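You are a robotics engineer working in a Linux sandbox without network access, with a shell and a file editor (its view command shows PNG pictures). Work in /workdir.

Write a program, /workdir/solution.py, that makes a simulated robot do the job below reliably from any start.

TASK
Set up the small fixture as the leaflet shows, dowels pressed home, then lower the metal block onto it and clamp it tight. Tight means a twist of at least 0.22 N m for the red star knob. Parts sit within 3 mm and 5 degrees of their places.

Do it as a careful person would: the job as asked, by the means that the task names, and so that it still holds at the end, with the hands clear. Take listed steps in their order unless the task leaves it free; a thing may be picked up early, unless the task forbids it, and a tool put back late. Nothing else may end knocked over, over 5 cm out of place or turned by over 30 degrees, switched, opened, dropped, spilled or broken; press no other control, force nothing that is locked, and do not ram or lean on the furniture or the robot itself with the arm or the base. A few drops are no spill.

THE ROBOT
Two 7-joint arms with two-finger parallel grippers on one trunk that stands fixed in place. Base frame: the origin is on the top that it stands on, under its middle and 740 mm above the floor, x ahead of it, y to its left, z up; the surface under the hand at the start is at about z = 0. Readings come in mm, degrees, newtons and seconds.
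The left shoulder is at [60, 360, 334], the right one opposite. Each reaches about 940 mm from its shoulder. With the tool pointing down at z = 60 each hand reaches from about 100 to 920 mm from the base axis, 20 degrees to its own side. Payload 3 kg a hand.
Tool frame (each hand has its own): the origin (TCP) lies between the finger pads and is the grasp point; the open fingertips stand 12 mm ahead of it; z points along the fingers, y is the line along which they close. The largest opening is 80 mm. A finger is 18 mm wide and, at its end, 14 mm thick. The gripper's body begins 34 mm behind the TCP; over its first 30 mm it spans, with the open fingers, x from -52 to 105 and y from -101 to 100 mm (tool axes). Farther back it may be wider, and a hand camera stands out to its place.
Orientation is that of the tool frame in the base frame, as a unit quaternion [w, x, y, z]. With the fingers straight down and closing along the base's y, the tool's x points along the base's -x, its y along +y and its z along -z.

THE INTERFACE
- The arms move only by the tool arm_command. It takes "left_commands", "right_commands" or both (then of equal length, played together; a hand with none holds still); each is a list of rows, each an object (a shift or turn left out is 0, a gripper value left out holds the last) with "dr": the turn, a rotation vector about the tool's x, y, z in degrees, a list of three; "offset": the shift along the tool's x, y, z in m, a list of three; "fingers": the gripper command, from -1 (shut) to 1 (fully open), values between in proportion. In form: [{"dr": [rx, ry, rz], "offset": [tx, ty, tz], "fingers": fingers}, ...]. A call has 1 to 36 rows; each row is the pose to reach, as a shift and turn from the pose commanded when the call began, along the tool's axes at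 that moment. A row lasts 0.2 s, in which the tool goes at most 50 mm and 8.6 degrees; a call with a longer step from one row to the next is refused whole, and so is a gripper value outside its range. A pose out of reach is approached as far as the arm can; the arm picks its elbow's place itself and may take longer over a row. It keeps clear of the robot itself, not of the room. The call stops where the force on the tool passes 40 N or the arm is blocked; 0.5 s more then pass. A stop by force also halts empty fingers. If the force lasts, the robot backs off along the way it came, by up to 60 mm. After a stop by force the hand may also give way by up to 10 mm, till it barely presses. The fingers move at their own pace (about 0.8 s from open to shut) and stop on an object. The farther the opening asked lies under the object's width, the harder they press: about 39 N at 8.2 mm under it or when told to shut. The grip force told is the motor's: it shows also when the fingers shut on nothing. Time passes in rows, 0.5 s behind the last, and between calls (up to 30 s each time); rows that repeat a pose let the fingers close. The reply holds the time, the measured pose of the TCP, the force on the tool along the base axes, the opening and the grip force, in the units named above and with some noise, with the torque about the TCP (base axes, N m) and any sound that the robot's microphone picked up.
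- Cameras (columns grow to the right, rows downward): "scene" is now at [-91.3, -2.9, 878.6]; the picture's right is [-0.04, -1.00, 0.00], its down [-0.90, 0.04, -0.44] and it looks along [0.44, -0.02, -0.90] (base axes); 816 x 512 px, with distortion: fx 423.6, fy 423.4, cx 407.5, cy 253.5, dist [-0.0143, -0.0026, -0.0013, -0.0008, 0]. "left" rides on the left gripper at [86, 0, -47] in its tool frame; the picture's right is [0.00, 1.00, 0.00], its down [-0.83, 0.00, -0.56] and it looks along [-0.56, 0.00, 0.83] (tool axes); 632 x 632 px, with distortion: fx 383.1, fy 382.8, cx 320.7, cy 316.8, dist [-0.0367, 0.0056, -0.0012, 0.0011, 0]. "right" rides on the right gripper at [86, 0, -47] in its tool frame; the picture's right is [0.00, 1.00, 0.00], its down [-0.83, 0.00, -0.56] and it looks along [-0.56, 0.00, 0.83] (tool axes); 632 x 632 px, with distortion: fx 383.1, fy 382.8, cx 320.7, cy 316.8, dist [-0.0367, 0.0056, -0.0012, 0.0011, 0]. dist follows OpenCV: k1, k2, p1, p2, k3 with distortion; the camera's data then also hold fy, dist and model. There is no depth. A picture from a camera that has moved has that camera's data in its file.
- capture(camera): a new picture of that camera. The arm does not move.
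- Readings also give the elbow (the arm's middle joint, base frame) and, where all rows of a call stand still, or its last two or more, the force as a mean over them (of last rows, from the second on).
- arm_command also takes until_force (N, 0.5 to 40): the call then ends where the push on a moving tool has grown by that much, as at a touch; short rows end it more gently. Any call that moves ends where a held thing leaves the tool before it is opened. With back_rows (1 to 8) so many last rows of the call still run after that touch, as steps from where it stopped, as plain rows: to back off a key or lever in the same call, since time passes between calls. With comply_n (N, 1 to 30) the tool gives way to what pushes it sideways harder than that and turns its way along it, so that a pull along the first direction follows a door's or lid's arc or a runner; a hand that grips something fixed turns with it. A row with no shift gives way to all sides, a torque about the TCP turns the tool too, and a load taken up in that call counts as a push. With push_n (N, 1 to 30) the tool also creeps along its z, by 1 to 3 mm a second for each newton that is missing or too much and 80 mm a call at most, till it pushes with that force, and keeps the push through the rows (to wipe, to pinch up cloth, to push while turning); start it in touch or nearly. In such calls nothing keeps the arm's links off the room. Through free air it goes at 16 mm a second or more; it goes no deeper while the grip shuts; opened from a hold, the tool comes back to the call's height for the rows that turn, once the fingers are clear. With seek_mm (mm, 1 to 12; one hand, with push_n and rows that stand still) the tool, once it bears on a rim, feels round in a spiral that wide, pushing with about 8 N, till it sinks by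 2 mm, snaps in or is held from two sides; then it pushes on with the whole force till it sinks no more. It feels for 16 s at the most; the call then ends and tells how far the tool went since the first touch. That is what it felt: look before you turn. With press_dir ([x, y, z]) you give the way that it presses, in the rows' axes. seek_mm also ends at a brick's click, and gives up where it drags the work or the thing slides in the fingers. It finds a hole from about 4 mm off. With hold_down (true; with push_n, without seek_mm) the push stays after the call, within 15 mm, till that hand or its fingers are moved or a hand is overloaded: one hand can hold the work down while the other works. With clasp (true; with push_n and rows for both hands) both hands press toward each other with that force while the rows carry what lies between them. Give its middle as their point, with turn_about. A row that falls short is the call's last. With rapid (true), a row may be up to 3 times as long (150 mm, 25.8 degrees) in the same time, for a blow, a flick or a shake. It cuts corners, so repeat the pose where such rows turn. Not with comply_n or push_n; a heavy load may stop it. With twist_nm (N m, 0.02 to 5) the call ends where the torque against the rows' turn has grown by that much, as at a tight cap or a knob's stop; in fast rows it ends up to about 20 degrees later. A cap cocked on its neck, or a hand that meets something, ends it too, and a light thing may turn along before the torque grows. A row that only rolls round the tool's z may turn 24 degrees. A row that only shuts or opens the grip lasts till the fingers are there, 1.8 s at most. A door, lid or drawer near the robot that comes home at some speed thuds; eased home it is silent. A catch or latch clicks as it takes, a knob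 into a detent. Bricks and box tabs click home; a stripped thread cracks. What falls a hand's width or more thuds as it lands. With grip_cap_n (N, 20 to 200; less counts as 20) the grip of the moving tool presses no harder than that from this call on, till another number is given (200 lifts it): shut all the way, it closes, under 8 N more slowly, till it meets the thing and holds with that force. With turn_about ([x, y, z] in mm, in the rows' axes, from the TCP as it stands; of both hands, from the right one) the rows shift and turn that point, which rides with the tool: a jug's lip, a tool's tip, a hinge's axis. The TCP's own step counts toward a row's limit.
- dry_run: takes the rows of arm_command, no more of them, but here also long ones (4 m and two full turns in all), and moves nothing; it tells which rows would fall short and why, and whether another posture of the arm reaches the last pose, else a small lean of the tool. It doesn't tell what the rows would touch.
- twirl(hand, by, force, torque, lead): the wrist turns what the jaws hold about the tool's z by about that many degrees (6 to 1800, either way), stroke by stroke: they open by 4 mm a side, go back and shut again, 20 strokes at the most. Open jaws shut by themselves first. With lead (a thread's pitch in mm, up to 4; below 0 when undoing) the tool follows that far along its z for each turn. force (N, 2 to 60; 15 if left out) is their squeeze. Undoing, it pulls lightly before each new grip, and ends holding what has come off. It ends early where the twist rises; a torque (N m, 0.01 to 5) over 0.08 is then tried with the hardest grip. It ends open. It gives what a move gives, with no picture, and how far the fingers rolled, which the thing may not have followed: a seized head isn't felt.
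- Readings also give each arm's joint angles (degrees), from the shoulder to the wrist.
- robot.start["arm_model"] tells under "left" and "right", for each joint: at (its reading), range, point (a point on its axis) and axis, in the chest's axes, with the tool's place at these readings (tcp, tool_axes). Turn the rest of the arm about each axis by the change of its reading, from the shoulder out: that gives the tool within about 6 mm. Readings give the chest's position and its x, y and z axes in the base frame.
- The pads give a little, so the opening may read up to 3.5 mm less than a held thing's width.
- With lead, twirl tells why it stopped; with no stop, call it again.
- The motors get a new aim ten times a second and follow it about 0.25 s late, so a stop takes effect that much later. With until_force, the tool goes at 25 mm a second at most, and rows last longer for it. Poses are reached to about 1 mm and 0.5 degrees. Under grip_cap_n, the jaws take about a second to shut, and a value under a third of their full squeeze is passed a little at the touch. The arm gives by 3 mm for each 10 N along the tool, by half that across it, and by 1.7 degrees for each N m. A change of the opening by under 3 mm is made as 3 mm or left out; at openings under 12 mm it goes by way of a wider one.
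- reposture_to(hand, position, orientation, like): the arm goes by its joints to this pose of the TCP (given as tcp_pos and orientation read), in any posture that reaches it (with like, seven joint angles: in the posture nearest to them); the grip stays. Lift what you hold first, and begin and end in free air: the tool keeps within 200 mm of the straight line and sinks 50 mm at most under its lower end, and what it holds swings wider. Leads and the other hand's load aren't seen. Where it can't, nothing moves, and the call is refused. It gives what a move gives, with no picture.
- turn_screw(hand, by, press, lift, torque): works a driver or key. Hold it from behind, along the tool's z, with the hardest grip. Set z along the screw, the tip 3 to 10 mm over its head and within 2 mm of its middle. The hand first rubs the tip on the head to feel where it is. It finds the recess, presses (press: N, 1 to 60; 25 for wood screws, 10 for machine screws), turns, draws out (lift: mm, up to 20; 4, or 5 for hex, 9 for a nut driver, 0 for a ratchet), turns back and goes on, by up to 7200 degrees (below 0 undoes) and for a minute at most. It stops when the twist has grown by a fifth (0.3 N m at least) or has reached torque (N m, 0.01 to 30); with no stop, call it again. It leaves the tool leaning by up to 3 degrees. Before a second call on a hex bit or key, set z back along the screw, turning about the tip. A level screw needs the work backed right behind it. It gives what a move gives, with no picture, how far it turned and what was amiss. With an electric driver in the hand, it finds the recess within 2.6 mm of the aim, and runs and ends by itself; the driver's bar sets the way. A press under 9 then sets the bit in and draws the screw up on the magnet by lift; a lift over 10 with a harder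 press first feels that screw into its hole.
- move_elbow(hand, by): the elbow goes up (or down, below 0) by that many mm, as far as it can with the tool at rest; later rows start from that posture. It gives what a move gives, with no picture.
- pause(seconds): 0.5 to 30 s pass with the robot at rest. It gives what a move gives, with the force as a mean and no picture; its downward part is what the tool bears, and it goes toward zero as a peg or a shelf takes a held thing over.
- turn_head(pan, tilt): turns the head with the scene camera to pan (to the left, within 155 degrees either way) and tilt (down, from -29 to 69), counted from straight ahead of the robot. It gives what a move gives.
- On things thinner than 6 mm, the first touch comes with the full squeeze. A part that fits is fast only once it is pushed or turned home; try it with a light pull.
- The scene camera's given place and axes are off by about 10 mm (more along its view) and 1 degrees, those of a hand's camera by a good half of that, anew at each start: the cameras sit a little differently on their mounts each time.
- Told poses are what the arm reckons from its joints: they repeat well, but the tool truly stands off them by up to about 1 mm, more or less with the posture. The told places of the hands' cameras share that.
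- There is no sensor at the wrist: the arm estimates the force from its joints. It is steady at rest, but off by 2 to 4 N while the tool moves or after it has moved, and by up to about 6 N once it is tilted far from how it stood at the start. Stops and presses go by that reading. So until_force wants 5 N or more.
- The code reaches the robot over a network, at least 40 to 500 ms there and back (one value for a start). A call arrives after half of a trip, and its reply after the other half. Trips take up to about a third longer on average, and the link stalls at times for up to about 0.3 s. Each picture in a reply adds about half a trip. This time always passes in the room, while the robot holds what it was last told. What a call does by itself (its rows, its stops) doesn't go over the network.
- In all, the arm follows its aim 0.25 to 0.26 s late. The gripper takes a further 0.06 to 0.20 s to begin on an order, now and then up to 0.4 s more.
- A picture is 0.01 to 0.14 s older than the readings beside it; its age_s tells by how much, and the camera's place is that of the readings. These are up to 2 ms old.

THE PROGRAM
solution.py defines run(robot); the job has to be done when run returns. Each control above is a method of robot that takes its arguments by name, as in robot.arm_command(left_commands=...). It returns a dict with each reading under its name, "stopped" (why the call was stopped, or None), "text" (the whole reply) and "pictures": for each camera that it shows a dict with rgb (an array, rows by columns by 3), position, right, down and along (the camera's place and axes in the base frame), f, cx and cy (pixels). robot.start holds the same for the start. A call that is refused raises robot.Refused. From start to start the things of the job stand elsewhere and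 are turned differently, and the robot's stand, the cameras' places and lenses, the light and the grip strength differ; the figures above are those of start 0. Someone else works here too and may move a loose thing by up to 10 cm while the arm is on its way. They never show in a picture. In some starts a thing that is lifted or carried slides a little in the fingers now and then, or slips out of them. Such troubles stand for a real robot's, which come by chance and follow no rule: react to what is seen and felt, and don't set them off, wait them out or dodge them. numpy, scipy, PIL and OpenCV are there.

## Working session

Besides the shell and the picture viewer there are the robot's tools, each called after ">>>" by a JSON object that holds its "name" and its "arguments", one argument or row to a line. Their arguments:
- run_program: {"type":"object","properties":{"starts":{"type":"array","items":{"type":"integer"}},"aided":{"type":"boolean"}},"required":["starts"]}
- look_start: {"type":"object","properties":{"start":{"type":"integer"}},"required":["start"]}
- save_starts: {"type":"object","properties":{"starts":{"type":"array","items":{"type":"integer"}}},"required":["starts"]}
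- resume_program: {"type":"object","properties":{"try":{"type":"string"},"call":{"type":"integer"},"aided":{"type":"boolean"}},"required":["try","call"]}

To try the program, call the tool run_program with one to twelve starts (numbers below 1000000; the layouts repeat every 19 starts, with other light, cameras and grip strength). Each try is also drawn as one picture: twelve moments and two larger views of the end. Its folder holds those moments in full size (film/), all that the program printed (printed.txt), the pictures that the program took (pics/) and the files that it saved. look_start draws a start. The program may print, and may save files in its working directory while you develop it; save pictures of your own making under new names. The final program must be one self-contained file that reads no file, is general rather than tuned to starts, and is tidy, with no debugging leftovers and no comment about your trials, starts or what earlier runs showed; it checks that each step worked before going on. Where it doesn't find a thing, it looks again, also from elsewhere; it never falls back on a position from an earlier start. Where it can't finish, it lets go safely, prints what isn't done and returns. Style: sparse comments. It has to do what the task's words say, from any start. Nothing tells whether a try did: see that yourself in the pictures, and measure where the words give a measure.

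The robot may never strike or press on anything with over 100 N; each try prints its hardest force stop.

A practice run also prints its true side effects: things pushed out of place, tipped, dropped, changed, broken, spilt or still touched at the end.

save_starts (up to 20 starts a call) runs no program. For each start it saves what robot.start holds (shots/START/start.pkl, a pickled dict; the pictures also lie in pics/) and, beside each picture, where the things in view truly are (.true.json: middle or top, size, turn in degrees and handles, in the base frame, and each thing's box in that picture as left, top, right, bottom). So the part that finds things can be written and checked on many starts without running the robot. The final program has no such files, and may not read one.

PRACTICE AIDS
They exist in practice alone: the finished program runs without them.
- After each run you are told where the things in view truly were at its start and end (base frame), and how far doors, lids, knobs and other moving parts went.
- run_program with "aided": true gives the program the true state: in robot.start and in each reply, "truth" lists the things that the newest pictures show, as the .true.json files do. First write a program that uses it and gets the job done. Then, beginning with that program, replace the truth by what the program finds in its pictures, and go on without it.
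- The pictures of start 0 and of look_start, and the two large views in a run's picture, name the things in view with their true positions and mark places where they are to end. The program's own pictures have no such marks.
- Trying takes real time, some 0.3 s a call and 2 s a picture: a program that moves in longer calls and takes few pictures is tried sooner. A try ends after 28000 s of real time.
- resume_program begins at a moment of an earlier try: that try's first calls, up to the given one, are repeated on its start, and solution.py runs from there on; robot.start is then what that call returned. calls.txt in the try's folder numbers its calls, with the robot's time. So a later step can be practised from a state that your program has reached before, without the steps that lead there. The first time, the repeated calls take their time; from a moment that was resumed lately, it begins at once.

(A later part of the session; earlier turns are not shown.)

```bash
cd /workdir && cat src/2_camera.py src/3_search.py
```

```text
# ---------------------------------------------------------------- pictures

class View:
    """A picture with its camera, whose told pose is corrected by `mount`."""

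    def __init__(self, picture, mount=np.eye(4), cover=()):
        u, _, vt = np.linalg.svd(np.array([picture["right"], picture["down"], picture["along"]]).T)
        self.told = pose(picture["position"])
        self.told[:3, :3] = u @ vt
        self.pose = self.told @ mount
        self.focal = np.array([picture["f"], picture.get("fy", picture["f"])])
        self.centre = np.array([picture["cx"], picture["cy"]])
        self.lens = np.array(picture.get("dist", np.zeros(5)), float)
        self.image = cv2.GaussianBlur(picture["rgb"].astype(np.float32), (0, 0), 0.7)
        self.cover = list(cover)

    @property
    def eye(self):
        return self.pose[:3, 3]

    def project(self, points, camera=None):
        camera = self.pose if camera is None else camera
        c = (np.asarray(points, float) - camera[:3, 3]) @ camera[:3, :3]
        depth = np.maximum(c[..., 2], 1)
        x, y = np.clip(c[..., 0] / depth, -1.6, 1.6), np.clip(c[..., 1] / depth, -1.6, 1.6)
        k1, k2, p1, p2, k3 = self.lens
        r = x * x + y * y
        g = 1 + r * (k1 + r * (k2 + r * k3))
        bent = np.stack([x * g + 2 * p1 * x * y + p2 * (r + 2 * x * x), y * g + p1 * (r + 2 * y * y) + 2 * p2 * x * y], -1)
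        return bent * self.focal + self.centre

    def contains(self, uv, border=5):
        height, width = self.image.shape[:2]
        return (uv >= border).all(-1) & (uv[..., 0] < width - border) & (uv[..., 1] < height - border)

    def sample(self, uv, image=None):
        uv = uv.astype(np.float32)
        return cv2.remap(self.image if image is None else image, uv[..., 0], uv[..., 1], cv2.INTER_LINEAR,
                         borderMode=cv2.BORDER_REPLICATE)

    def colours(self, points):
        return self.sample(self.project(points)[None])[0]

    def find_edges(self, points, directions, reach):
        """The best edge within `reach` pixels across each sample: its place, normal and strength."""
        uv = self.project(points)
        along = self.project(points + 0.1 * directions) - uv
        along /= norm(along, axis=1)[:, None] + 1e-12
        normal = np.c_[-along[:, 1], along[:, 0]]
        steps = np.arange(-reach - 1.5, reach + 1.6, 0.5)
        centres = uv[:, None] + normal[:, None] * steps[:, None]
        profile = np.mean([self.sample(centres + k * along[:, None]) for k in range(-2, 3)], 0)
        slope = norm(profile[:, 2:] - profile[:, :-2], axis=2)
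        steps, inner = steps[1:-1], slope[:, 1:-1]
        score = inner * ((inner >= slope[:, :-2]) & (inner > slope[:, 2:])) * np.exp(-0.5 * (steps[1:-1] / reach) ** 2)
        rows, best = np.arange(len(uv)), score.argmax(1) + 1
        before, peak, after = (slope[rows, best + k] for k in (-1, 0, 1))
        offset = steps[best] + np.clip(0.25 * (before - after) / np.minimum(before - 2 * peak + after, -1e-6), -0.3, 0.3)
        return uv + normal * offset[:, None], normal, peak * (score.max(1) > 0)


def own_edges(view, shape, T):
    """Samples of the marks and the outline that a shape shows to the view."""
    eye = apply(inv(T), view.eye)
    parts = [shape.marks[shape.marks[:, 2] < eye[2]]]
    if shape.hull is None:
        parts[0] = parts[0][~hidden(eye, parts[0][:, :3] + (0, 0, 3), shape.boxes[1:], 1.5)]
    elif ((apply(T, shape.hull) - view.eye) @ view.pose[:3, 2]).min() > 10:
        uv = view.project(apply(T, shape.hull))
        ring = cv2.convexHull(uv.astype(np.float32), returnPoints=False)[:, 0]
        for a, b in zip(ring, np.roll(ring, -1)):
            n = min(40, int(norm(uv[a] - uv[b]) / 4) + 1)
            parts.append(line(shape.hull[a], shape.hull[b], n, 0.5 / n))
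    return np.vstack(parts)


def visible_edges(view, members, T, boxes):
    """Edge samples that the view can see of a group: its members' names with their poses in it."""
    found = []
    for name, place in members.items():
        edges = own_edges(view, SHAPES[name], T @ place)
        edges = np.c_[apply(place, edges[:, :3]), edges[:, 3:] @ place[:3, :3].T]
        points = apply(T, edges[:, :3])
        others = boxes_of({other: T @ P for other, P in members.items() if other != name})
        found.append(edges[view.contains(view.project(points)) & ~hidden(view.eye, points, [*view.cover, *boxes, *others], 1.5)])
    return np.vstack(found)


def solve(misfit, x, spread, scale, rounds=3):
    """Robust least squares for pixel misfits, with x held near zero by its spread."""
    hold = np.diag((0.5 * max(1, scale) / np.asarray(spread, float)) ** 2)
    for _ in range(rounds):
        r = misfit(x)
        J = np.stack([(misfit(x + 0.01 * e) - r) / 0.01 for e in np.eye(len(x))], 1)
        weighted = J.T * (0.2 / (1 + (r / scale) ** 2))
        x = x - np.linalg.solve(weighted @ J + hold, weighted @ r + hold @ x)
    return x


def match(view, members, T, boxes, reach):
    """Pairs a group's samples with edges. Gives the samples' count and a misfit function of pose and camera."""
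    edges = visible_edges(view, members, T, boxes)
    if len(edges) < 8:
        return 0, lambda T, camera=None: np.zeros(0)
    found, normal, strength = view.find_edges(apply(T, edges[:, :3]), edges[:, 3:] @ T[:3, :3].T, reach)
    good = strength > 2.5
    points, found, normal = edges[good, :3], found[good], normal[good]
    return len(edges), lambda T, camera=None: ((view.project(apply(T, points), camera) - found) * normal).sum(1)


def fit(view, members, T, spread, boxes=(), reaches=(8, 5, 3, 2, 1.5), about=None):
    """Moves a pose, by `spread` in the frame `about`, onto the picture's edges. Gives it and the share that fits."""
    about = pose(T[:3, 3]) if about is None else about
    rest, x = inv(about) @ T, np.zeros(6)
    for reach in reaches:
        count, misfit = match(view, members, about @ twist(x) @ rest, boxes, reach)
        if not count:
            return T, 0.0
        x = solve(lambda x: misfit(about @ twist(x) @ rest), x, spread, max(0.5, reach / 3))
    T = about @ twist(x) @ rest
    return T, float((np.abs(misfit(T)) < 1).sum() / count)


def calibrate(views, fixture, boxes):
    """The fixture's pose and the camera's true mount from views that were each fitted to the fixture alone."""
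    spread = [30, 30, 0.3, 0.15, 0.15, 10, 10, 10, 20, 1.5, 1.5, 1.5]
    pairs = [match(view, alone("fixture"), own, boxes, 2)[1] for view, own in views]
    x = np.zeros(12)
    for scale in (10, 3, 1, 0.5):
        def misfit(x):
            return np.concatenate([pair(fixture @ twist(x), view.told @ twist(x[6:]))
                                   for pair, (view, _) in zip(pairs, views)])
        x = solve(misfit, x, spread, scale)
    return fixture @ twist(x), twist(x[6:]), float(np.median(np.abs(misfit(x))))


# ---------------------------------------------------------------- finding things

WORK_AREA = (-20, 720, -660, 620)
# The face that a thing turns upward: its middle's x, its height, its size in x and y, and the search's cell.
FACES = {"fixture": (31.5, 10, 153, 196, 4), "leaflet": (14, 8, 28, 420, 4), "block": (0, 58, 53, 101, 3),
         "holder": (0, 15, 46, 111, 3), "plate": (0, 18, 56, 158, 3), "strap": (0, 12, 98, 24, 2.5),
         "knob": (0, 20, 34, 34, 2), "thick": (0, 9, 26, 15, 2), "thin": (0, 7, 26, 11, 2)}

RIVALS = {"block": "holder", "holder": "block"}
FRONT_HOLES = [(y, z) for y in (-43, 43) for z in (20.5, -3.5)]


def around(T, radius):
    return T[0, 3] - radius, T[0, 3] + radius, T[1, 3] - radius, T[1, 3] + radius


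def ramp(value, low, high):
    return np.clip((value - low) / (high - low), 0, 1)


def refit(view, name, T, boxes=(), slack=4):
    """Fits a thing that lies on the table and is known to about `slack` mm."""
    reach = np.clip(slack * view.focal[0] / norm(T[:3, 3] - view.eye), 2, 14)
    spread = [2 * slack, 2 * slack, 0.2, 0.05, 0.05, 0.01 if name == "knob" else 8 if name in DOWELS else 3]
    return fit(view, alone(name), T, spread, boxes, np.geomspace(reach, 1.5, 5))


class Finder:
    """Looks for things that lie on the mat in one view."""

    def __init__(self, view):
        self.view, self.boxes = view, []
        red, green, blue = np.moveaxis(np.log(view.image + 6), 2, 0)
        self.green, self.greenness = green, green - (red + blue) / 2
        mat = np.median(self.greenness[self.greenness > np.percentile(self.greenness, 97) - 0.13])
        self.red = ramp(red - green, 0.2, 0.5)
        self.yellow = ramp(green - blue, 0.4, 0.6) * ramp(red - green, -0.15, -0.05)
        self.foreign = np.maximum(ramp(mat - self.greenness, 0.05, 0.15), np.maximum(self.red, self.yellow))
        self.free = np.ones_like(self.foreign)
        self.explain(view.cover)

    def explain(self, boxes):
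        """Takes what is known out of the search."""
        self.boxes += boxes
        for B, half in boxes:
            points = apply(B, corners(half + 1.5))
            if ((points - self.view.eye) @ self.view.pose[:3, 2]).min() > 5:
                cv2.fillConvexPoly(self.free, cv2.convexHull(self.view.project(points).round().astype(np.int32)), 0)

    def read(self, cue, T, points):
        return self.view.sample(self.view.project(apply(T, np.array(points, ndmin=3))), cue)

    def candidates(self, name, area):
        """Places where the thing's upper face stands out from the mat, best first, with their scores."""
        middle, height, length, width, cell = FACES[name]
        radius = np.hypot(length, width) / 2
        n = int(radius / cell) + 5
        x, y = np.mgrid[area[0] - n * cell:area[1] + n * cell:cell, area[2] - n * cell:area[3] + n * cell:cell]
        uv, uv_floor = (self.view.project(np.dstack([x, y, np.full(x.shape, z)])) for z in (height, 0))
        free = self.view.sample(uv, self.free) * self.view.contains(uv, 1)
        cue = self.view.sample(uv, np.maximum(self.red, self.yellow) if name == "knob" else self.foreign)
        inner = (cue - 0.5) * free
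        outer = (cue * self.view.sample(uv_floor, self.foreign) - 0.5) * free
        u, v = np.mgrid[-n:n + 1, -n:n + 1] * cell
        best, yaws = np.zeros(x.shape), np.zeros(x.shape)
        step = min(15, np.degrees(2.5 * cell / radius))
        for yaw in {"leaflet": np.arange(-40, 40, step), "knob": [0]}.get(name, np.arange(0, 180, step)):
            c, s = np.cos(np.radians(yaw)), np.sin(np.radians(yaw))
            along, across = u * c + v * s, v * c - u * s
            out = np.maximum(np.abs(along) - length / 2, np.abs(across) - width / 2)
            face = ramp(out, cell / 2, -cell / 2) * (out > -12)
            rim = ramp(out, 0.5, 0.5 + cell) * (out < 4 * cell) * (along < length / 2 if name == "leaflet" else 1)
            score = (cv2.filter2D(inner, -1, face / face.sum(), borderType=cv2.BORDER_CONSTANT)
                     - cv2.filter2D(outer, -1, rim / rim.sum(), borderType=cv2.BORDER_CONSTANT))
            yaws[score > best] = yaw
            best = np.maximum(best, score)
        x, y, best, yaws = (a[n:-n, n:-n] for a in (x, y, best, yaws))
        found = []
        while len(found) < 3 and best.max() > 0.58:
            k = np.unravel_index(best.argmax(), best.shape)
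            found.append((best[k], x[k], y[k], yaws[k]))
            best[np.hypot(x - x[k], y - y[k]) < radius + 3] = 0
        return [(score, lying(name, x, y, yaw + turn) @ pose((-middle, 0, 0)))
                for score, x, y, yaw in found for turn in ((0, 180) if name in ("fixture", "plate", "strap") else (0,))]

    def graded(self, name, area):
        """Fitted poses for a thing, best first, with grades from 0 to 2."""
        found = []
        for score, T in self.candidates(name, area):
            if name != "fixture" or self.read(self.yellow, T, np.linspace((-34, -30, 10), (-34, 30, 10), 12)).mean() > 0.15:
                T, fits = refit(self.view, name, T, self.boxes)
                found.append((T, score + fits))
        return sorted(found, key=lambda pair: -pair[1])

    def find(self, name, area=WORK_AREA):
        """The pose of a thing, or None. Either dowel passes for the other."""
        for T, grade in self.graded(name, area):
            rivals = self.graded(RIVALS[name], around(T, 45)) if name in RIVALS else []
            if grade > max([1.1] + [other for _, other in rivals]):
                return T
        return None

    def dowel_name(self, T):
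        """Tells the dowels apart, from close by, by the band that does not mirror the mat."""
        along, across = np.mgrid[-7:7.1, -13:13.1:0.5]
        profile = self.read(self.greenness, raised(T, 1), np.dstack([0 * along, across, along])).mean(0)
        band = np.maximum(np.median(np.r_[profile[:5], profile[-5:]]) - profile, 0)
        return "thick" if band.sum() / 2 > 12.2 * np.sort(band)[-5:].mean() else "thin"

    def facing_front(self, T):
        """The block's pose, turned so that the face with the small holes looks along -x."""
        side = np.sign(apply(inv(T), self.view.eye)[0])
        disc = circle(0, 0, 0, 1)[:, [2, 0, 1]]
        inside, outside = (np.median(self.read(self.green, T, [disc * r + (28 * side, y, z) for y, z in FRONT_HOLES]), 1)
                           for r in (1.5, 6.5))
        self.darkness = outside - inside
        has_holes = np.median(outside - inside) > 0.25
        return T if has_holes == (side < 0) else T @ pose(yaw=180)

    def on_lobe(self, T):
        """The knob's pose, turned so that a lobe points along x."""
        ring = circle(0, 0, 9, 17, 60)[:, :3]
        wave = self.read(self.red, T, ring)[0] @ np.exp(5j * np.arctan2(ring[:, 1], ring[:, 0]))
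        return T @ pose(yaw=np.degrees(np.angle(wave)) / 5)
```

```bash
cd /workdir && cat src/4_arm.py src/5_plan.py
```

```text
# ---------------------------------------------------------------- arms

CAMERA = pose((86, 0, -47), pitch=-34.2) @ pose(yaw=90)
ROBOT_BOXES = ([post(0, 0, 50, 0, 92), box(-100, 84, -28, 28, 88, 112), box(-50, 18, -18, 18, 112, 400)]
               + [b for y in (360, -360) for b in (box(-100, 80, y - 98, y + 98, 0, 20), post(60, y, 68, 0, 110),
                                                   post(60, y, 58, 110, 240), post(60, y, 90, 240, 420))])


class Chain:
    """The joints of one arm, for many postures at once."""

    def __init__(self, model, chest):
        self.points = np.array(model["point"]) + chest
        self.axes = np.array(model["axis"]) / norm(model["axis"], axis=1)[:, None]
        self.at = np.array(model["at"])
        self.low, self.high = np.array(model["range"]).T
        self.tip = pose(np.array(model["tcp"]) + chest)
        self.tip[:3, :3] = Rotation.from_matrix(np.array(model["tool_axes"]).T).as_matrix()
        self.shoulder = self.points[1]
        self.hand = np.sign(self.axes[0, 2])

    def forward(self, q):
        R, t = np.tile(np.eye(3), (len(q), 1, 1)), np.zeros((len(q), 3))
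        points, axes = [], []
        for j in range(7):
            points.append(R @ self.points[j] + t)
            axes.append(R @ self.axes[j])
            R = R @ Rotation.from_rotvec(np.outer(q[:, j] - self.at[j], self.axes[j]), degrees=True).as_matrix()
            t = points[-1] - R @ self.points[j]
        return R @ self.tip[:3, 3] + t, R @ self.tip[:3, :3], np.stack(points, 1), np.stack(axes, 1)

    def polar(self, T):
        """A tool pose around the shoulder: radius, bearing, and the heading as far as the wrist can wind."""
        x, y = T[:2, 3] - self.shoulder[:2]
        bearing = np.degrees(np.arctan2(y, x))
        middle = bearing - self.hand * (self.low[6] + self.high[6]) / 2
        return np.array([np.hypot(x, y), bearing, middle + wrap(heading(T) - middle)])

    def solve(self, poses):
        """Plain elbow-up postures for the poses, and how far each stays from its joints' ends (-1: none)."""
        poses = np.array(poses)
        _, bearing, yaw = np.array([self.polar(T) for T in poses]).T
        q = np.tile([0.0, 10, 0, 120, 0, 60, 0], (len(poses), 1))
        q[:, 0], q[:, 6] = self.hand * bearing, self.hand * (bearing - yaw)
        for _ in range(30):
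            tip, R, points, axes = self.forward(q)
            turn = Rotation.from_matrix(poses[:, :3, :3] @ R.transpose(0, 2, 1)).as_rotvec()
            error = np.c_[(poses[:, :3, 3] - tip) / 300, turn]
            J = np.concatenate([np.cross(axes, tip[:, None] - points) / 300, axes], 2).transpose(0, 2, 1)
            ease = np.radians(0.3 * (np.clip(q, self.low + 25, self.high - 25) - q))
            ease[:, 2] -= np.radians(0.1 * q[:, 2])
            pull = np.linalg.solve(J @ J.transpose(0, 2, 1) + 2e-4 * np.eye(6), error[..., None] - J @ ease[..., None])
            step = np.degrees((J.transpose(0, 2, 1) @ pull)[..., 0] + ease)
            q = np.clip(q + step / np.maximum(1, np.abs(step).max(1, keepdims=True) / 20), self.low, self.high)
        room = np.minimum(q - self.low, self.high - q).min(1)
        return q, np.where(norm(error, axis=1) < 0.01, room, -1), points

    def sweep(self, a, b):
        """Poses on the straight way from a to b, bent where it comes too near to the shoulder."""
        start, end = self.polar(a), self.polar(b)
        spin = end[2] - start[2]
        tilt = untwist(inv(a) @ pose(yaw=-spin) @ b)[3:]
        n = int(max(norm(b[:3, 3] - a[:3, 3]) / 30, abs(spin) / 12, norm(tilt) / 8)) + 1
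        path = []
        for t in np.linspace(0, 1, n + 1):
            T = pose(yaw=spin * t) @ a @ twist(np.r_[0, 0, 0, tilt * t])
            T[:3, 3] = a[:3, 3] + (b[:3, 3] - a[:3, 3]) * t
            out = T[:2, 3] - self.shoulder[:2]
            T[:2, 3] += out * max(0, min(430, start[0] + (end[0] - start[0]) * t) / norm(out) - 1)
            path.append(T)
        return path


class Arm:
    """One arm: its latest readings, its camera's mount, and what it holds."""

    def __init__(self, robot, side):
        self.robot, self.side = robot, side
        self.chain = Chain(robot.start["arm_model"][side], np.array(robot.start["chest position"]))
        self.outward = np.sign(self.chain.shoulder[1])
        self.home = tool(apply(pose((*self.chain.shoulder[:2], 400), 35 * self.outward), (450, 0, 0)), 0)
        self.mount, self.fixture = np.eye(4), None
        self.held, self.grip = None, None
        self.read(robot.start)

    def read(self, reply):
        w, x, y, z = reply[self.side + "_orientation"]
        self.pose = pose(reply[self.side + "_tcp_pos"])
        self.pose[:3, :3] = Rotation.from_quat([x, y, z, w]).as_matrix()
        self.force = np.array(reply[self.side + "_contact_force"])
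        self.opening = reply[self.side + "_gripper_width"]
        self.joints = np.array(reply[self.side + "_joint angles"])
        self.stopped, self.text = reply["stopped"], reply["text"]

    def rows(self, poses):
        steps = [untwist(inv(self.pose) @ T) for T in poses]
        return [{"offset": (v[:3] / 1000).tolist(), "dr": v[3:].tolist()} for v in steps]

    def command(self, rows, **options):
        self.read(self.robot.arm_command(**{self.side + "_commands": rows}, **options))

    def follow(self, path, step=30, turn=7.5, settle=1, **options):
        """Runs through the poses in rows of at most `step` mm. Tells whether nothing stopped it."""
        poses, last = [], self.pose
        for T in path:
            v = untwist(inv(last) @ T)
            n = int(max(norm(v[:3]) / step, norm(v[3:]) / turn)) + 1
            poses += [last @ twist(v * k / n) for k in range(1, n + 1)]
            last = T
        poses += poses[-1:] * settle
        while poses:
            count = 1
            while count < min(36, len(poses)) and norm(untwist(inv(self.pose) @ poses[count])[3:]) < 150:
                count += 1
            self.command(self.rows(poses[:count]), **options)
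            gap = untwist(inv(self.pose) @ poses[count - 1])
            if self.stopped or norm(gap[:3]) > 12 or norm(gap[3:]) > 5:
                return False
            poses = poses[count:]
        return True

    def can_follow(self, *paths):
        """Asks the robot whether it can run through the paths, one after the other."""
        each = 36 // len(paths)
        poses = [path[round(k)] for path in paths for k in np.linspace(len(path) - 1, 0, min(each, len(path)))[::-1]]
        try:
            return "fall short" not in self.robot.dry_run(**{self.side + "_commands": self.rows(poses)})["text"]
        except self.robot.Refused:
            return False

    def load(self):
        return placed(self.grip, SHAPES[self.held].boxes) if self.held else []

    def set_opening(self, opening):
        self.command([{"fingers": float(np.clip(opening / 40 - 1, -1, 1))}] * 2)

    def cover(self):
        return placed(self.pose, PALM[:1] + finger_boxes(self.opening))

    def view(self):
        return View(self.robot.capture(camera=self.side)["pictures"][self.side], self.mount, self.cover())

    def reposture(self, T):
        q = self.chain.solve([T])[0][0]
        x, y, z, w = Rotation.from_matrix(T[:3, :3]).as_quat().tolist()
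        self.read(self.robot.reposture_to(hand=self.side, position=T[:3, 3].tolist(), orientation=[w, x, y, z],
                                          like=q.tolist()))


# ---------------------------------------------------------------- planning

WIDTHS = {"plate": 56, "block": 56, "strap": 24, "knob": 38, "thin": 12, "thick": 16}
HAND_CORNERS = np.vstack([apply(B, corners(half)) for B, half in PALM])
BACK_LIMIT = 745
JAW_SLACK = 16
DOWEL_START = 7.5
FLAT = pose(pitch=-90)


def tip_depth(pitch):
    """How far the pads' lowest corner lies under the TCP."""
    return 12 * np.cos(np.radians(pitch)) + 9 * abs(np.sin(np.radians(pitch)))


def grasps(name):
    """Tool poses in the frame of a part with which it can be fitted: pose, width and cost."""
    floor, width = 1.5 - SHAPES[name].half[0 if name in DOWELS else 2], WIDTHS[name]
    if name in ("plate", "block"):
        for side, pitch, off in itertools.product((1, -1), (0, 15, 30, 40), (0, 12, 18, 24, 30, 38)):
            z = floor + tip_depth(pitch) if name == "plate" else 17
            yield tool((0, -side * off, z), -90 * side, pitch), width, off / 8 + pitch / 40
    elif name == "strap":
        for yaw, pitch, x in itertools.product((0, 180), (0, 20, -12), (-10, -22, -34)):
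            yield tool((x, 0, floor + tip_depth(pitch)), yaw, pitch), width, abs(x) / 15 + abs(pitch) / 15 + (yaw == 0) / 2
    elif name == "knob":
        yield tool((0, 0, 4), 0), width, 0
    else:
        # A leaning hand leaves the dowel's -z end free and can stand it upright.
        for pitch in (45, 35, -22):
            at = (tip_depth(90 - abs(pitch)) + DOWEL_START - 12.5, 0, floor + tip_depth(pitch))
            yield FLAT @ tool(at, 180 * (pitch < 0), pitch), width, abs(pitch - 45) / 60


def rough_grasps(name):
    """Tool poses with which a part can be moved about on the table."""
    if name in DOWELS:
        for (yaw, width), pitch in itertools.product(((0, 0), (20, 8), (-20, 8), (90, 28 - WIDTHS[name])), (0, 25)):
            at = (0, 0, 1.5 - SHAPES[name].half[0] + tip_depth(pitch))
            yield FLAT @ tool(at, yaw, pitch), WIDTHS[name] + width, abs(yaw) / 40 + pitch / 40
    elif name == "knob":
        for pitch in (0, 20, 35):
            yield tool((0, 0, 6), 0, pitch), WIDTHS[name], pitch / 30
    else:
        yield from grasps(name)


def alike(name, T):
    """The poses in which a lying part looks the same."""
    turns = {"knob": range(0, 360, 36), "thin": (0, 180), "thick": (0, 180)}.get(name, (0,))
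    return [moved(T, T[:2, 3], turn) for turn in turns]


def moved(T, to, turn=0):
    return pose((*to, 0), turn) @ pose((*-T[:2, 3], 0)) @ T


def seats(name):
    """The poses in the fixture in which a part may be let go."""
    if name in DOWELS:
        return [pose((*SEATS[name][:2, 3], PALLET_TOP + 14 - DOWEL_START), yaw) for yaw in range(0, 360, 15)]
    if name == "knob":
        return [SEATS[name] @ pose(yaw=yaw) for yaw in range(0, 360, 30)]
    return [SEATS[name]]


def looking(target, yaw, pitch, span):
    """The tool pose that aims the hand's camera at a point."""
    camera = tool((0, 0, 0), yaw, pitch) @ CAMERA
    return tool(target - camera[:3, 2] * span - camera[:3, 3], yaw, pitch)


def links(joints):
    """Points along the forearm and wrist."""
    return np.vstack([np.linspace(joints[3], joints[5], 8), joints[6]])


class Room:
    """What stands around one arm, as boxes and as points."""

    def __init__(self, arm, things, extra=()):
        self.chain = arm.chain
        self.boxes = boxes_of(things)
        self.points = np.vstack([apply(T, SHAPES[name].points) for name, T in things.items()]
                                + [skin([*ROBOT_BOXES, *extra], 20)])

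    def near(self, centre, radius):
        return self.points[norm(self.points - centre, axis=1) < radius]

    def gap(self, T, opening, load=()):
        """The least distance from a hand with its load to anything; the table counts for the palm alone."""
        boxes = placed(T, [*PALM, *load]) + placed(raised(T, 7), finger_boxes(opening))
        outline = apply(T, HAND_CORNERS)
        return min(distance(self.near(apply(T, (0, 0, -90)), 240), boxes), outline[:, 2].min(),
                   BACK_LIMIT - outline[:, 0].max(), 60)

    def arm_is_clear(self, joints):
        points = links(joints)
        return min(points[:, 2].min(), distance(points, self.boxes), BACK_LIMIT - points[:, 0].max()) > 66

    def strain(self, poses, opening, lifts=(0, 30, 60), least=4):
        """A cost for each pose with its way up: high where it is tight or hard to reach, infinite if impossible."""
        costs = np.full(len(poses), np.inf)
        _, play, joints = self.chain.solve([raised(T, lift) for lift in (lifts[0], lifts[-1]) for T in poses])
        play = play.reshape(2, -1).min(0)
        for k in np.flatnonzero(play > 2):
            if self.arm_is_clear(joints[k]) and self.gap(poses[k], opening) >= least:
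                gap = min(self.gap(raised(poses[k], lift), opening) for lift in lifts)
                if gap >= least:
                    costs[k] = 4 * least / gap + 25 / min(play[k], 40)
        return costs

    def route(self, a, b, opening, load=()):
        """A way from a to b that rises no higher than it must."""
        for floor in range(int(min(a[2, 3], b[2, 3])), 460, 20):
            path = self.chain.sweep(*(raised(T, max(0, floor - T[2, 3])) for T in (a, b)))
            _, play, joints = self.chain.solve(path)
            if (all(self.gap(T, opening, load) >= min(20, self.gap(raised(T, 300), opening, load)) for T in path)
                    and all(map(self.arm_is_clear, joints[play > 0]))):
                break
        return path + [b]
```

```bash
cd /workdir && cat src/6_job.py; cat dev/debug.py; cat dev/mk.sh
```

```text
# ---------------------------------------------------------------- the job

STEPS = ("plate", "thin", "thick", "block", "strap", "knob")
# How far over its seat a part first meets the fixture.
ENTRY = {"plate": PIN_TOP - POST_TOP, "thin": DOWEL_START, "thick": DOWEL_START, "block": 14,
         "strap": STUD_TOP - BLOCK_TOP, "knob": STUD_TOP - STRAP_TOP}


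class Workplace:
    """Knows where things are, and moves the arms among them."""

    def __init__(self, robot):
        self.robot = robot
        self.arms = [Arm(robot, side) for side in ("left", "right")]
        self.things = {}
        self.members = alone("fixture")
        self.scene_shift = np.zeros(3)

    def known(self, arm, *without):
        """The poses of all things, the fixture's as this arm reckons it."""
        fixture = self.things["fixture"] if arm.fixture is None else arm.fixture
        poses = {**self.things, **{name: fixture @ seat for name, seat in self.members.items()}}
        return {name: T for name, T in poses.items() if name not in (*without, arm.held)}

    def room(self, arm, *without):
        other, = (other for other in self.arms if other is not arm)
        return Room(arm, self.known(arm, *without), placed(other.home, PALM))

    def park(self, arm):
        if norm(arm.pose[:3, 3] - arm.home[:3, 3]) > 10:
            path = self.room(arm).route(arm.pose, arm.home, arm.opening) if "fixture" in self.things else None
            if not (path and arm.can_follow(path) and arm.follow(path)):
                arm.follow([raised(arm.pose, max(0, 400 - arm.pose[2, 3]))])
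        if np.abs(arm.joints - arm.chain.solve([arm.home])[0][0]).max() > 12:
            arm.reposture(arm.home)

    def travel(self, arm, goal):
        for other in self.arms:
            if other is not arm:
                self.park(other)
        room = self.room(arm)
        path = room.route(arm.pose, goal, arm.opening, arm.load())
        if not arm.can_follow(path):
            if not arm.held:
                self.park(arm)
                path = room.route(arm.pose, goal, arm.opening)
            if not arm.can_follow(path):
                raise Trouble(f"the {arm.side} arm finds no way")
        if not arm.follow(path, settle=2):
            raise Trouble(f"the {arm.side} arm was stopped on its way: {arm.stopped}")

    def go_to_best(self, poses, opening, least, arms=None, without=(), costs=0):
        """Takes the arm that suits best to the easiest of the poses."""
        options = []
        for arm in arms or self.arms:
            strain = self.room(arm, *without).strain(poses, opening, (0, 30), least) + costs + (arm.joints[0] is None)
            options += [(cost, arm, T) for cost, T in zip(strain, poses) if np.isfinite(cost)]
        for _, arm, T in sorted(options, key=lambda option: option[0])[:8]:
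            if not arm.can_follow(self.room(arm).route(arm.pose, T, opening)):
                self.park(arm)
                if not arm.can_follow(self.room(arm).route(arm.pose, T, opening)):
                    continue
            arm.set_opening(opening)
            self.travel(arm, T)
            return arm
        raise Trouble("no hand can get there")

    def look_at(self, target, marks=(), pitches=(30, 15), yaws=range(0, 360, 30), span=210, arms=None, without=()):
        """A hand's picture of a point, from a side where nothing hides the marks."""
        poses = [looking(target, yaw, pitch, span) for pitch in pitches for yaw in yaws]
        boxes = boxes_of(self.known(self.arms[0], *without))
        marks = np.vstack([target, *marks])
        costs = [20 * hidden((T @ CAMERA)[:3, 3], marks, boxes, 2).mean() + k // len(yaws) / 2 for k, T in enumerate(poses)]
        arm = self.go_to_best(poses, 80, 15, arms, costs=np.array(costs))
        return arm, arm.view()

    def notice(self, view, again):
        """Searches a view for the loose things: where they were, if `again`, and then everywhere."""
        finder = Finder(view)
        if "fixture" in self.things:
            finder.explain(boxes_of({name: self.things["fixture"] @ seat for name, seat in self.members.items()}))
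        loose = [name for name in FACES if name not in self.things or again and name not in self.members]
        loose = [name for name in loose if name == "fixture" or name not in self.members]
        for name in [name for name in loose if name in self.things]:
            T = finder.find(name, around(self.things[name], 22))
            if T is not None:
                loose.remove(name)
                finder.explain(boxes_of({name: T}))
        if not again:
            finder.explain(boxes_of(self.things))
        missed = []
        for name in loose:
            T = finder.find(name)
            if T is None:
                missed.append(name)
            else:
                self.things[name] = T
                finder.explain(boxes_of({name: T}))
        return missed

    def scene(self):
        view = View(self.robot.capture(camera="scene")["pictures"]["scene"])
        view.pose = shifted(view.pose, self.scene_shift)
        return view

    def survey(self):
        for arm in self.arms:
            self.park(arm)
        return self.notice(self.scene(), True)

    def search(self, name):
        """Looks over the whole mat with the hands' cameras."""
        self.things.pop(name, None)
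        for x, y in ((330, -330), (330, 330), (200, 0), (520, -430), (520, 430), (450, 0), (250, -520), (250, 520)):
            try:
                _, view = self.look_at((x, y, 0), span=380)
            except Trouble:
                continue
            if name not in self.notice(view, False):
                return
        raise Trouble(f"the {name} is nowhere to be seen")

    def calibrate(self, arm):
        """Finds the fixture as this arm reckons it, and how the arm's camera sits."""
        views, guess = [], self.things["fixture"]
        boxes = boxes_of(self.known(arm, "fixture"))
        for yaw, pitch, span in ((0, 30, 280), (45, 15, 280), (-90, 0, 260), (-135, 15, 280), (-45, 10, 260), (-180, 30, 280)):
            try:
                _, view = self.look_at(apply(guess, (31, 0, 10)), (), (pitch,), [heading(guess) + yaw * arm.outward], span, [arm],
                                       ["fixture"])
            except Trouble:
                continue
            T = Finder(view).find("fixture", around(guess @ pose((31, 0, 0)), 60))
            if T is not None:
                T, fits = fit(view, alone("fixture"), T, [20, 20, 20, 1, 1, 3], boxes, (14, 8, 5, 3, 2))
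                views += [(view, T)] * (fits > 0.6)
            if len(views) == 4:
                break
        if len(views) < 3:
            raise Trouble("the fixture is not seen well")
        fixture, mount, misfit = calibrate(views, lying("fixture", *views[0][1][:2, 3], heading(views[0][1])), boxes)
        if misfit > 0.6:
            raise Trouble("the pictures of the fixture disagree")
        arm.fixture, arm.mount = fixture, mount
        shift = np.r_[fixture[:2, 3] - guess[:2, 3], 0]
        self.scene_shift += shift
        self.things = {**{name: shifted(T, shift) for name, T in self.things.items()}, "fixture": fixture}

    def refresh(self, arm, view, *without):
        """Corrects the poses of the loose things that a hand's picture shows."""
        for name, T in self.known(arm, *self.members, *without).items():
            if norm(T[:3, 3] - view.eye) < (600 if name == "leaflet" else 380):
                T, fits = refit(view, name, T, boxes_of(self.known(arm, name)), 7)
                if fits > 0.65:
                    self.things[name] = T

    def inspect(self, name):
        """Finds a part with a hand's camera, with the way round that it lies."""
        if name in self.survey() and name not in self.things:
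            self.search(name)
        for attempt in range(4):
            T = self.things[name]
            marks = apply(T, corners(SHAPES[name].half))
            if name == "block":
                yaws = [heading(T) + side + turn for side in (0, 180) for turn in (0, 25, -25)]
                arm, view = self.look_at(T[:3, 3], marks, (0, -12, 8), yaws, 230, without=[name])
            else:
                arm, view = self.look_at(T[:3, 3], marks, without=[name])
            finder = Finder(view)
            finder.explain(boxes_of({member: arm.fixture @ seat for member, seat in self.members.items()}))
            found = finder.find(name, around(T, 25))
            if found is None:
                if name in self.survey() or attempt:
                    self.search(name)
                continue
            seen = finder.dowel_name(found) if name in DOWELS else name
            if seen != name and seen not in self.members:
                self.things[name], self.things[seen] = self.things.get(seen), lying(seen, *found[:2, 3], heading(found))
                if self.things[name] is None:
                    self.search(name)
                continue
            self.things[name] = {"block": finder.facing_front, "knob": finder.on_lobe}.get(name, np.array)(found)
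            self.refresh(arm, view, name)
            return
        raise Trouble(f"the {name} is not seen well")


class Job(Workplace):
    """Handles the parts."""

    def fittings(self, name):
        """The ways to hold a part so that it can be fitted: cost, arm, grasp, width and seat."""
        found = []
        for arm in self.arms:
            room = self.room(arm, name)
            for grasp, width, cost in grasps(name):
                strain = room.strain([arm.fixture @ seat @ grasp for seat in seats(name)], width + 8, (0, 30, 60, 90))
                found += [(cost + strain[k], arm, grasp, width, seats(name)[k])
                          for k in strain.argsort()[:3] if np.isfinite(strain[k])]
        return found

    def picks(self, name, poses, ways):
        """Pairs poses of a part with ways to hold it, cheapest first."""
        found = []
        for arm in self.arms:
            pairs = [(way, T) for way in ways if way[1] is arm for T in poses]
            for width in {way[3] for way, _ in pairs}:
                some = [(way, T) for way, T in pairs if way[3] == width]
                strain = self.room(arm, name).strain([T @ way[2] for way, T in some], width + JAW_SLACK)
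                found += [(way[0] + cost, T, *way[1:]) for (way, T), cost in zip(some, strain) if np.isfinite(cost)]
        return sorted(found, key=lambda pick: pick[0])

    def can_carry(self, arm, name, grasp, width, T, goal, over):
        """Asks the robot whether it can go for the part and take it from T to the goal."""
        load = placed(inv(grasp), SHAPES[name].boxes)
        there = self.room(arm).route(arm.pose, raised(T @ grasp, 50), width + JAW_SLACK) + [T @ grasp]
        on = self.room(arm, name).route(raised(T @ grasp, 25), raised(goal @ grasp, over), width, load) + [goal @ grasp]
        return arm.can_follow(there, on)

    def bring(self, name):
        """Picks a part up, first moving it to where it can be taken the right way if need be. Gives arm and seat."""
        ways = self.fittings(name)
        for _ in range(3):
            self.inspect(name)
            for _, T, arm, grasp, width, seat in self.picks(name, alike(name, self.things[name]), ways)[:10]:
                if self.can_carry(arm, name, grasp, width, T, arm.fixture @ seat, ENTRY[name] + 25):
                    self.pick(arm, name, T, grasp, width)
                    return arm, seat
            if not self.shift(name, ways):
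                self.drag(name)
        raise Trouble(f"the {name} cannot be taken the right way")

    def free_spots(self, name, start):
        """Open places on the mat, the best first."""
        points = self.room(self.arms[0], name).points[:, :2]
        radius, rated = norm(SHAPES[name].half), []
        for spot in itertools.product(range(160, 540, 40), range(-440, 441, 40)):
            clear = norm(points - spot, axis=1).min() - radius
            if clear > 20:
                rated.append((norm(start - spot) / 100 + 6 * max(0, 1 - clear / 100), spot))
        return [spot for _, spot in sorted(rated)]

    def shift(self, name, ways):
        """Sets a part down where it can be taken in one of the ways."""
        rough = [(cost, arm, grasp, width, None) for arm in self.arms for grasp, width, cost in rough_grasps(name)]
        holds = self.picks(name, alike(name, self.things[name]), rough)[:8]
        ways = sorted(ways, key=lambda way: way[0])[:10]
        for spot in self.free_spots(name, self.things[name][:2, 3])[:40:2] if holds else ():
            turned_ways = self.picks(name, [moved(self.things[name], spot, turn) for turn in range(0, 360, 30)], ways)
            for cost, place, *_ in turned_ways[:6]:
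                for _, T, arm, grasp, width, _ in holds if cost < ways[0][0] + 3 else ():
                    for _, goal, *_ in self.picks(name, alike(name, place), [(0, arm, grasp, width, None)])[:2]:
                        if self.can_carry(arm, name, grasp, width, T, goal, 25):
                            self.pick(arm, name, T, grasp, width)
                            self.put_down(arm, goal @ grasp)
                            return True
        return False

    def drag(self, name):
        raise Trouble("drag")

    def pick(self, arm, name, T, grasp, width):
        """Goes down over a part, looking again on the way, and lifts it."""
        others = boxes_of(self.known(arm, name))
        arm.set_opening(width + JAW_SLACK)
        self.travel(arm, raised(T @ grasp, 50))
        seen, fits = refit(arm.view(), name, T, others)
        if fits < 0.4:
            raise Trouble(f"the {name} is no longer where it was")
        T = seen
        if not (arm.follow([raised(T @ grasp, 22)], 10, until_force=10) and arm.follow([raised(T @ grasp, 5)], 4, until_force=10)
                and arm.follow([T @ grasp], 3, until_force=10)):
            raise Trouble(f"the fingers met something beside the {name}")
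        seen, fits = refit(arm.view(), name, T, others, 1.5)
        if fits < 0.25:
            raise Trouble(f"the {name} is not between the fingers")
        arm.set_opening(0)
        if not -4 < arm.opening - (28 if width > WIDTHS[name] + 10 else WIDTHS[name]) < 2:
            arm.set_opening(width + JAW_SLACK)
            raise Trouble(f"the {name} was not gripped well")
        arm.held, arm.grip = name, self.between_pads(inv(arm.pose) @ T, inv(grasp))
        if not arm.follow([raised(arm.pose, 25)], 8, settle=2):
            raise Trouble(f"the {name} was not lifted")

    @staticmethod
    def between_pads(grip, planned):
        """A part's pose in the hand, as the closing jaws leave it."""
        off = untwist(grip @ inv(planned))
        return twist(off * (1, 0, 1, 0, 1, 0)) @ planned

    def put_down(self, arm, goal):
        name = arm.held
        self.travel(arm, raised(goal, 25))
        arm.follow([raised(goal, -1)], 2, until_force=8)
        self.things[name] = arm.pose @ arm.grip
        self.let_go(arm)

    def let_go(self, arm):
        arm.set_opening(arm.opening + 10)
        arm.held = None
        arm.follow([raised(arm.pose, 45)], 8)

    def watch(self, arm):
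        """Measures, in one picture, how the part sits in the fingers and where the fixture is."""
        name, view = arm.held, arm.view()
        spread = [1, 0.3, 1, 0.3, 2, 0.3] if name in (*DOWELS, "knob") else [4, 1, 4, 0.5, 5, 0.5]
        part, fits = fit(view, alone(name), arm.pose @ arm.grip, spread, (), (14, 10, 6, 3, 2, 1.5), arm.pose)
        if fits < 0.3 or arm.opening < WIDTHS[name] - 4:
            raise Trouble(f"the {name} does not sit in the fingers")
        arm.grip = inv(arm.pose) @ part
        boxes = boxes_of({**self.known(arm, *self.members), name: part})
        fixture, fits = fit(view, self.members, arm.fixture, [2, 2, 1, 0.15, 0.15, 0.5], boxes, (8, 5, 3, 2, 1.5))
        return fixture if fits > 0.5 else arm.fixture

    def lower(self, arm, seat):
        """Lowers the held part to its seat in the fixture."""
        name = arm.held
        self.travel(arm, raised(arm.fixture @ seat, ENTRY[name] + 25) @ inv(arm.grip))
        goal = self.watch(arm) @ seat @ inv(arm.grip)
        for height in (12, 6, 3):
            arm.follow([raised(goal, ENTRY[name] + height)], 5, settle=2, until_force=10)
        arm.follow([raised(goal, 0 if name in DOWELS else -2)], 1.5, until_force=7 if name in DOWELS else 10)
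        return arm.pose[2, 3] - goal[2, 3]

    def press(self, name):
        top = apply(self.things["fixture"], SEATS[name][:3, 3]) + (0, 0, 14 + 12)
        arm = self.go_to_best([tool(top + (0, 0, 20), yaw) for yaw in range(0, 360, 30)], 0, 10, without=[name])
        goal = tool(apply(arm.fixture, SEATS[name][:3, 3]) + (0, 0, 14 + 12), heading(arm.pose))
        arm.view()
        arm.follow([raised(goal, 12)], 4)
        arm.follow([raised(goal, -6)], 1.5, until_force=6)
        for _ in range(20):
            arm.follow([raised(arm.pose, -1.2)], 2, settle=2)
            if arm.force[2] > 33 or arm.stopped:
                break
        arm.follow([raised(goal, 30)], 8)
        arm.view()

    def mount(self, name):
        arm, seat = self.bring(name)
        short = self.lower(arm, seat)
        arm.view()
        print("short by", short)
        if name == "knob":
            for _ in range(8):
                arm.read(self.robot.twirl(hand=arm.side, by=720, force=20, torque=0.35, lead=1.25))
                print(arm.text)
                arm.view()
            return
        if short > (4 if name in DOWELS else 1.5):
            raise Trouble(f"the {name} does not go home")
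        self.let_go(arm)
        self.members[name] = SEATS[name]
        del self.things[name]
        if name in DOWELS:
            self.press(name)

    def recover(self):
        for arm in self.arms:
            if arm.held:
                raise Trouble("held")
            arm.follow([raised(arm.pose, 50)], 8)

    def work(self):
        self.survey()
        for arm in self.arms:
            self.calibrate(arm)
        for name in STEPS:
            for attempt in range(4):
                try:
                    self.mount(name)
                    break
                except Trouble as trouble:
                    print("trouble:", trouble)
                    self.recover()
            else:
                return


def run(robot):
    Job(robot).work()
import pickle, time, functools
np.set_printoptions(suppress=True, precision=1, linewidth=200)
NAMES = {'pallet plate': 'plate', 'metal block': 'block', 'clamp strap': 'strap', 'thin dowel': 'thin', 'thick dowel': 'thick',
         'red star knob': 'knob', 'leaflet': 'leaflet', 'dowel holder': 'holder'}
DBG = dict(n=0, depth=0, job=None, stack=[], calls=0, clock=0)
def _log(*a): print(' ' * DBG['depth'], *a)
def _short(x):
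    if isinstance(x, Arm): return x.side
    if isinstance(x, np.ndarray) and x.shape == (4, 4): return f'<{x[:3, 3]} y{heading(x):.1f}>'
    if isinstance(x, tuple): return '(' + ', '.join(_short(y) for y in x) + ')'
    return str(x)[:40] if isinstance(x, (str, int, float, bool, type(None), np.floating)) else type(x).__name__
class _Robot:
    def __init__(s, r): s.r = r; s.start = r.start; s.Refused = r.Refused
    def __getattr__(s, k):
        f = getattr(s.r, k)
        def g(**kw):
            DBG['calls'] += 1
            try: r = f(**kw)
            except s.Refused as e: _log('REFUSED', k, e); raise
            DBG['clock'] = r.get('clock', DBG['clock'])
            if k == 'dry_run':
                if 'fall short' in r['text']: _log('dry_run:', r['text'][:200].replace('\n', ' '))
            elif k == 'capture':
                DBG['n'] += 1; cam = kw['camera']; job = DBG['job']; arm = next((a for a in job.arms if a.side == cam), None)
                tag = [t for t in DBG['stack'] if t not in ('look_at',)][-1:]
                d = dict(pic=r['pictures'][cam], truth=r.get('truth'), things=dict(job.things), members=dict(job.members), shift=job.scene_shift)
                if arm: d.update(mount=arm.mount, tool=arm.pose, opening=arm.opening, fixture=arm.fixture, held=arm.held, grip=arm.grip)
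                pickle.dump(d, open(f"{DBG['n']:03d}_{cam[0]}_{''.join(tag)}.pkl", 'wb'))
                t = [(t['centre'], t['yaw'], t['tilt']) for t in r.get('truth') or [] if NAMES.get(t['name']) == DBG.get('part')]
                _log(f"pic {DBG['n']:03d} {cam} #{DBG['calls']}", *t)
            else:
                h = kw.get('hand') or ('left' if 'left_commands' in kw else 'right')
                extra = [l for l in r['text'].split('\n') if not l.startswith(('left_', 'right_', 'chest', 'head', 'clock', 'left joints', 'right joints', 'stops so far'))]
                _log(f"#{DBG['calls']} t{DBG['clock']:.0f} {k[:6]} {h[0]}", np.array(r[h + '_tcp_pos']), 'f', np.array(r[h + '_contact_force']), 'o', r[h + '_gripper_width'],
                     {a: b for a, b in kw.items() if not a.endswith('commands') and a not in ('hand', 'position', 'orientation', 'like')} or '', ' | '.join(extra)[:330].replace('; the commanded pose now lies on the row\'s line, as far along as the tool got', '').replace('the force on the tool changed by as much as was asked', 'TOUCH'))
            return r
        return g
def _trace(cls, names):
    for n in names.split():
        if not hasattr(cls, n): continue
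        def wrap_(f, n=n):
            def g(self, *a, **k):
                if n == 'mount':
                    DBG['part'] = a[0]
                    state = dict(things=self.things, members=self.members, scene_shift=self.scene_shift, arms=[(x.mount, x.fixture) for x in self.arms], start={k: v for k, v in self.robot.start.items() if k != 'pictures'})
                    pickle.dump(state, open(f"state_{a[0]}_{DBG['calls']}.st", 'wb'))
                _log('>', n, *map(_short, a[:3])); DBG['depth'] += 1; DBG['stack'].append(n)
                try:
                    r = f(self, *a, **k)
                    if r is not None and n not in ('look_at', 'go_to_best'): _log('=', r if n == 'survey' else _short(r))
                    if n == 'calibrate': _log(untwist(a[0].fixture), untwist(a[0].mount))
                    if n == 'inspect': _log(_short(self.things[a[0]]))
                    if n in ('pick', 'watch'): _log('grip', a[0].grip[:3, 3], a[0].grip[:3, 2] * 100)
                    return r
                finally: DBG['depth'] -= 1; DBG['stack'].pop()
            return g
        setattr(cls, n, wrap_(getattr(cls, n)))
_trace(Job, 'survey search calibrate inspect bring shift drag pick put_down let_go watch lower press mount recover tighten check feel_in final_check')
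_fit = fit
def fit(view, members, T, *a, **k):
    U, q = _fit(view, members, T, *a, **k)
    if DBG['stack'] and DBG['stack'][-1] in ('pick', 'watch', 'check', 'press', 'lower'):
        _log('fit', '+'.join(members), U[:3, 3] - T[:3, 3], untwist(inv(T) @ U)[3:], 'q %.2f' % q, 'at', U[:3, 3])
    return U, q
_ff = Finder.facing_front
def _ff2(self, T):
    r = _ff(self, T); _log('darkness', getattr(self, 'darkness', 0) * 10); return r
Finder.facing_front = _ff2
_init = Job.__init__
def _init2(self, robot):
    DBG['job'] = self; _init(self, _Robot(robot))
Job.__init__ = _init2
#!/bin/bash
cd /workdir; python3 - "$@" <<'PY'
import sys,glob
parts=[open(f).read().rstrip('\n')+'\n' for f in sorted(glob.glob('src/[1-9]_*.py'))+sys.argv[1:]]
open('solution.py','w').write('\n\n'.join(parts))
compile(open('solution.py').read(),'solution.py','exec')
PY
```

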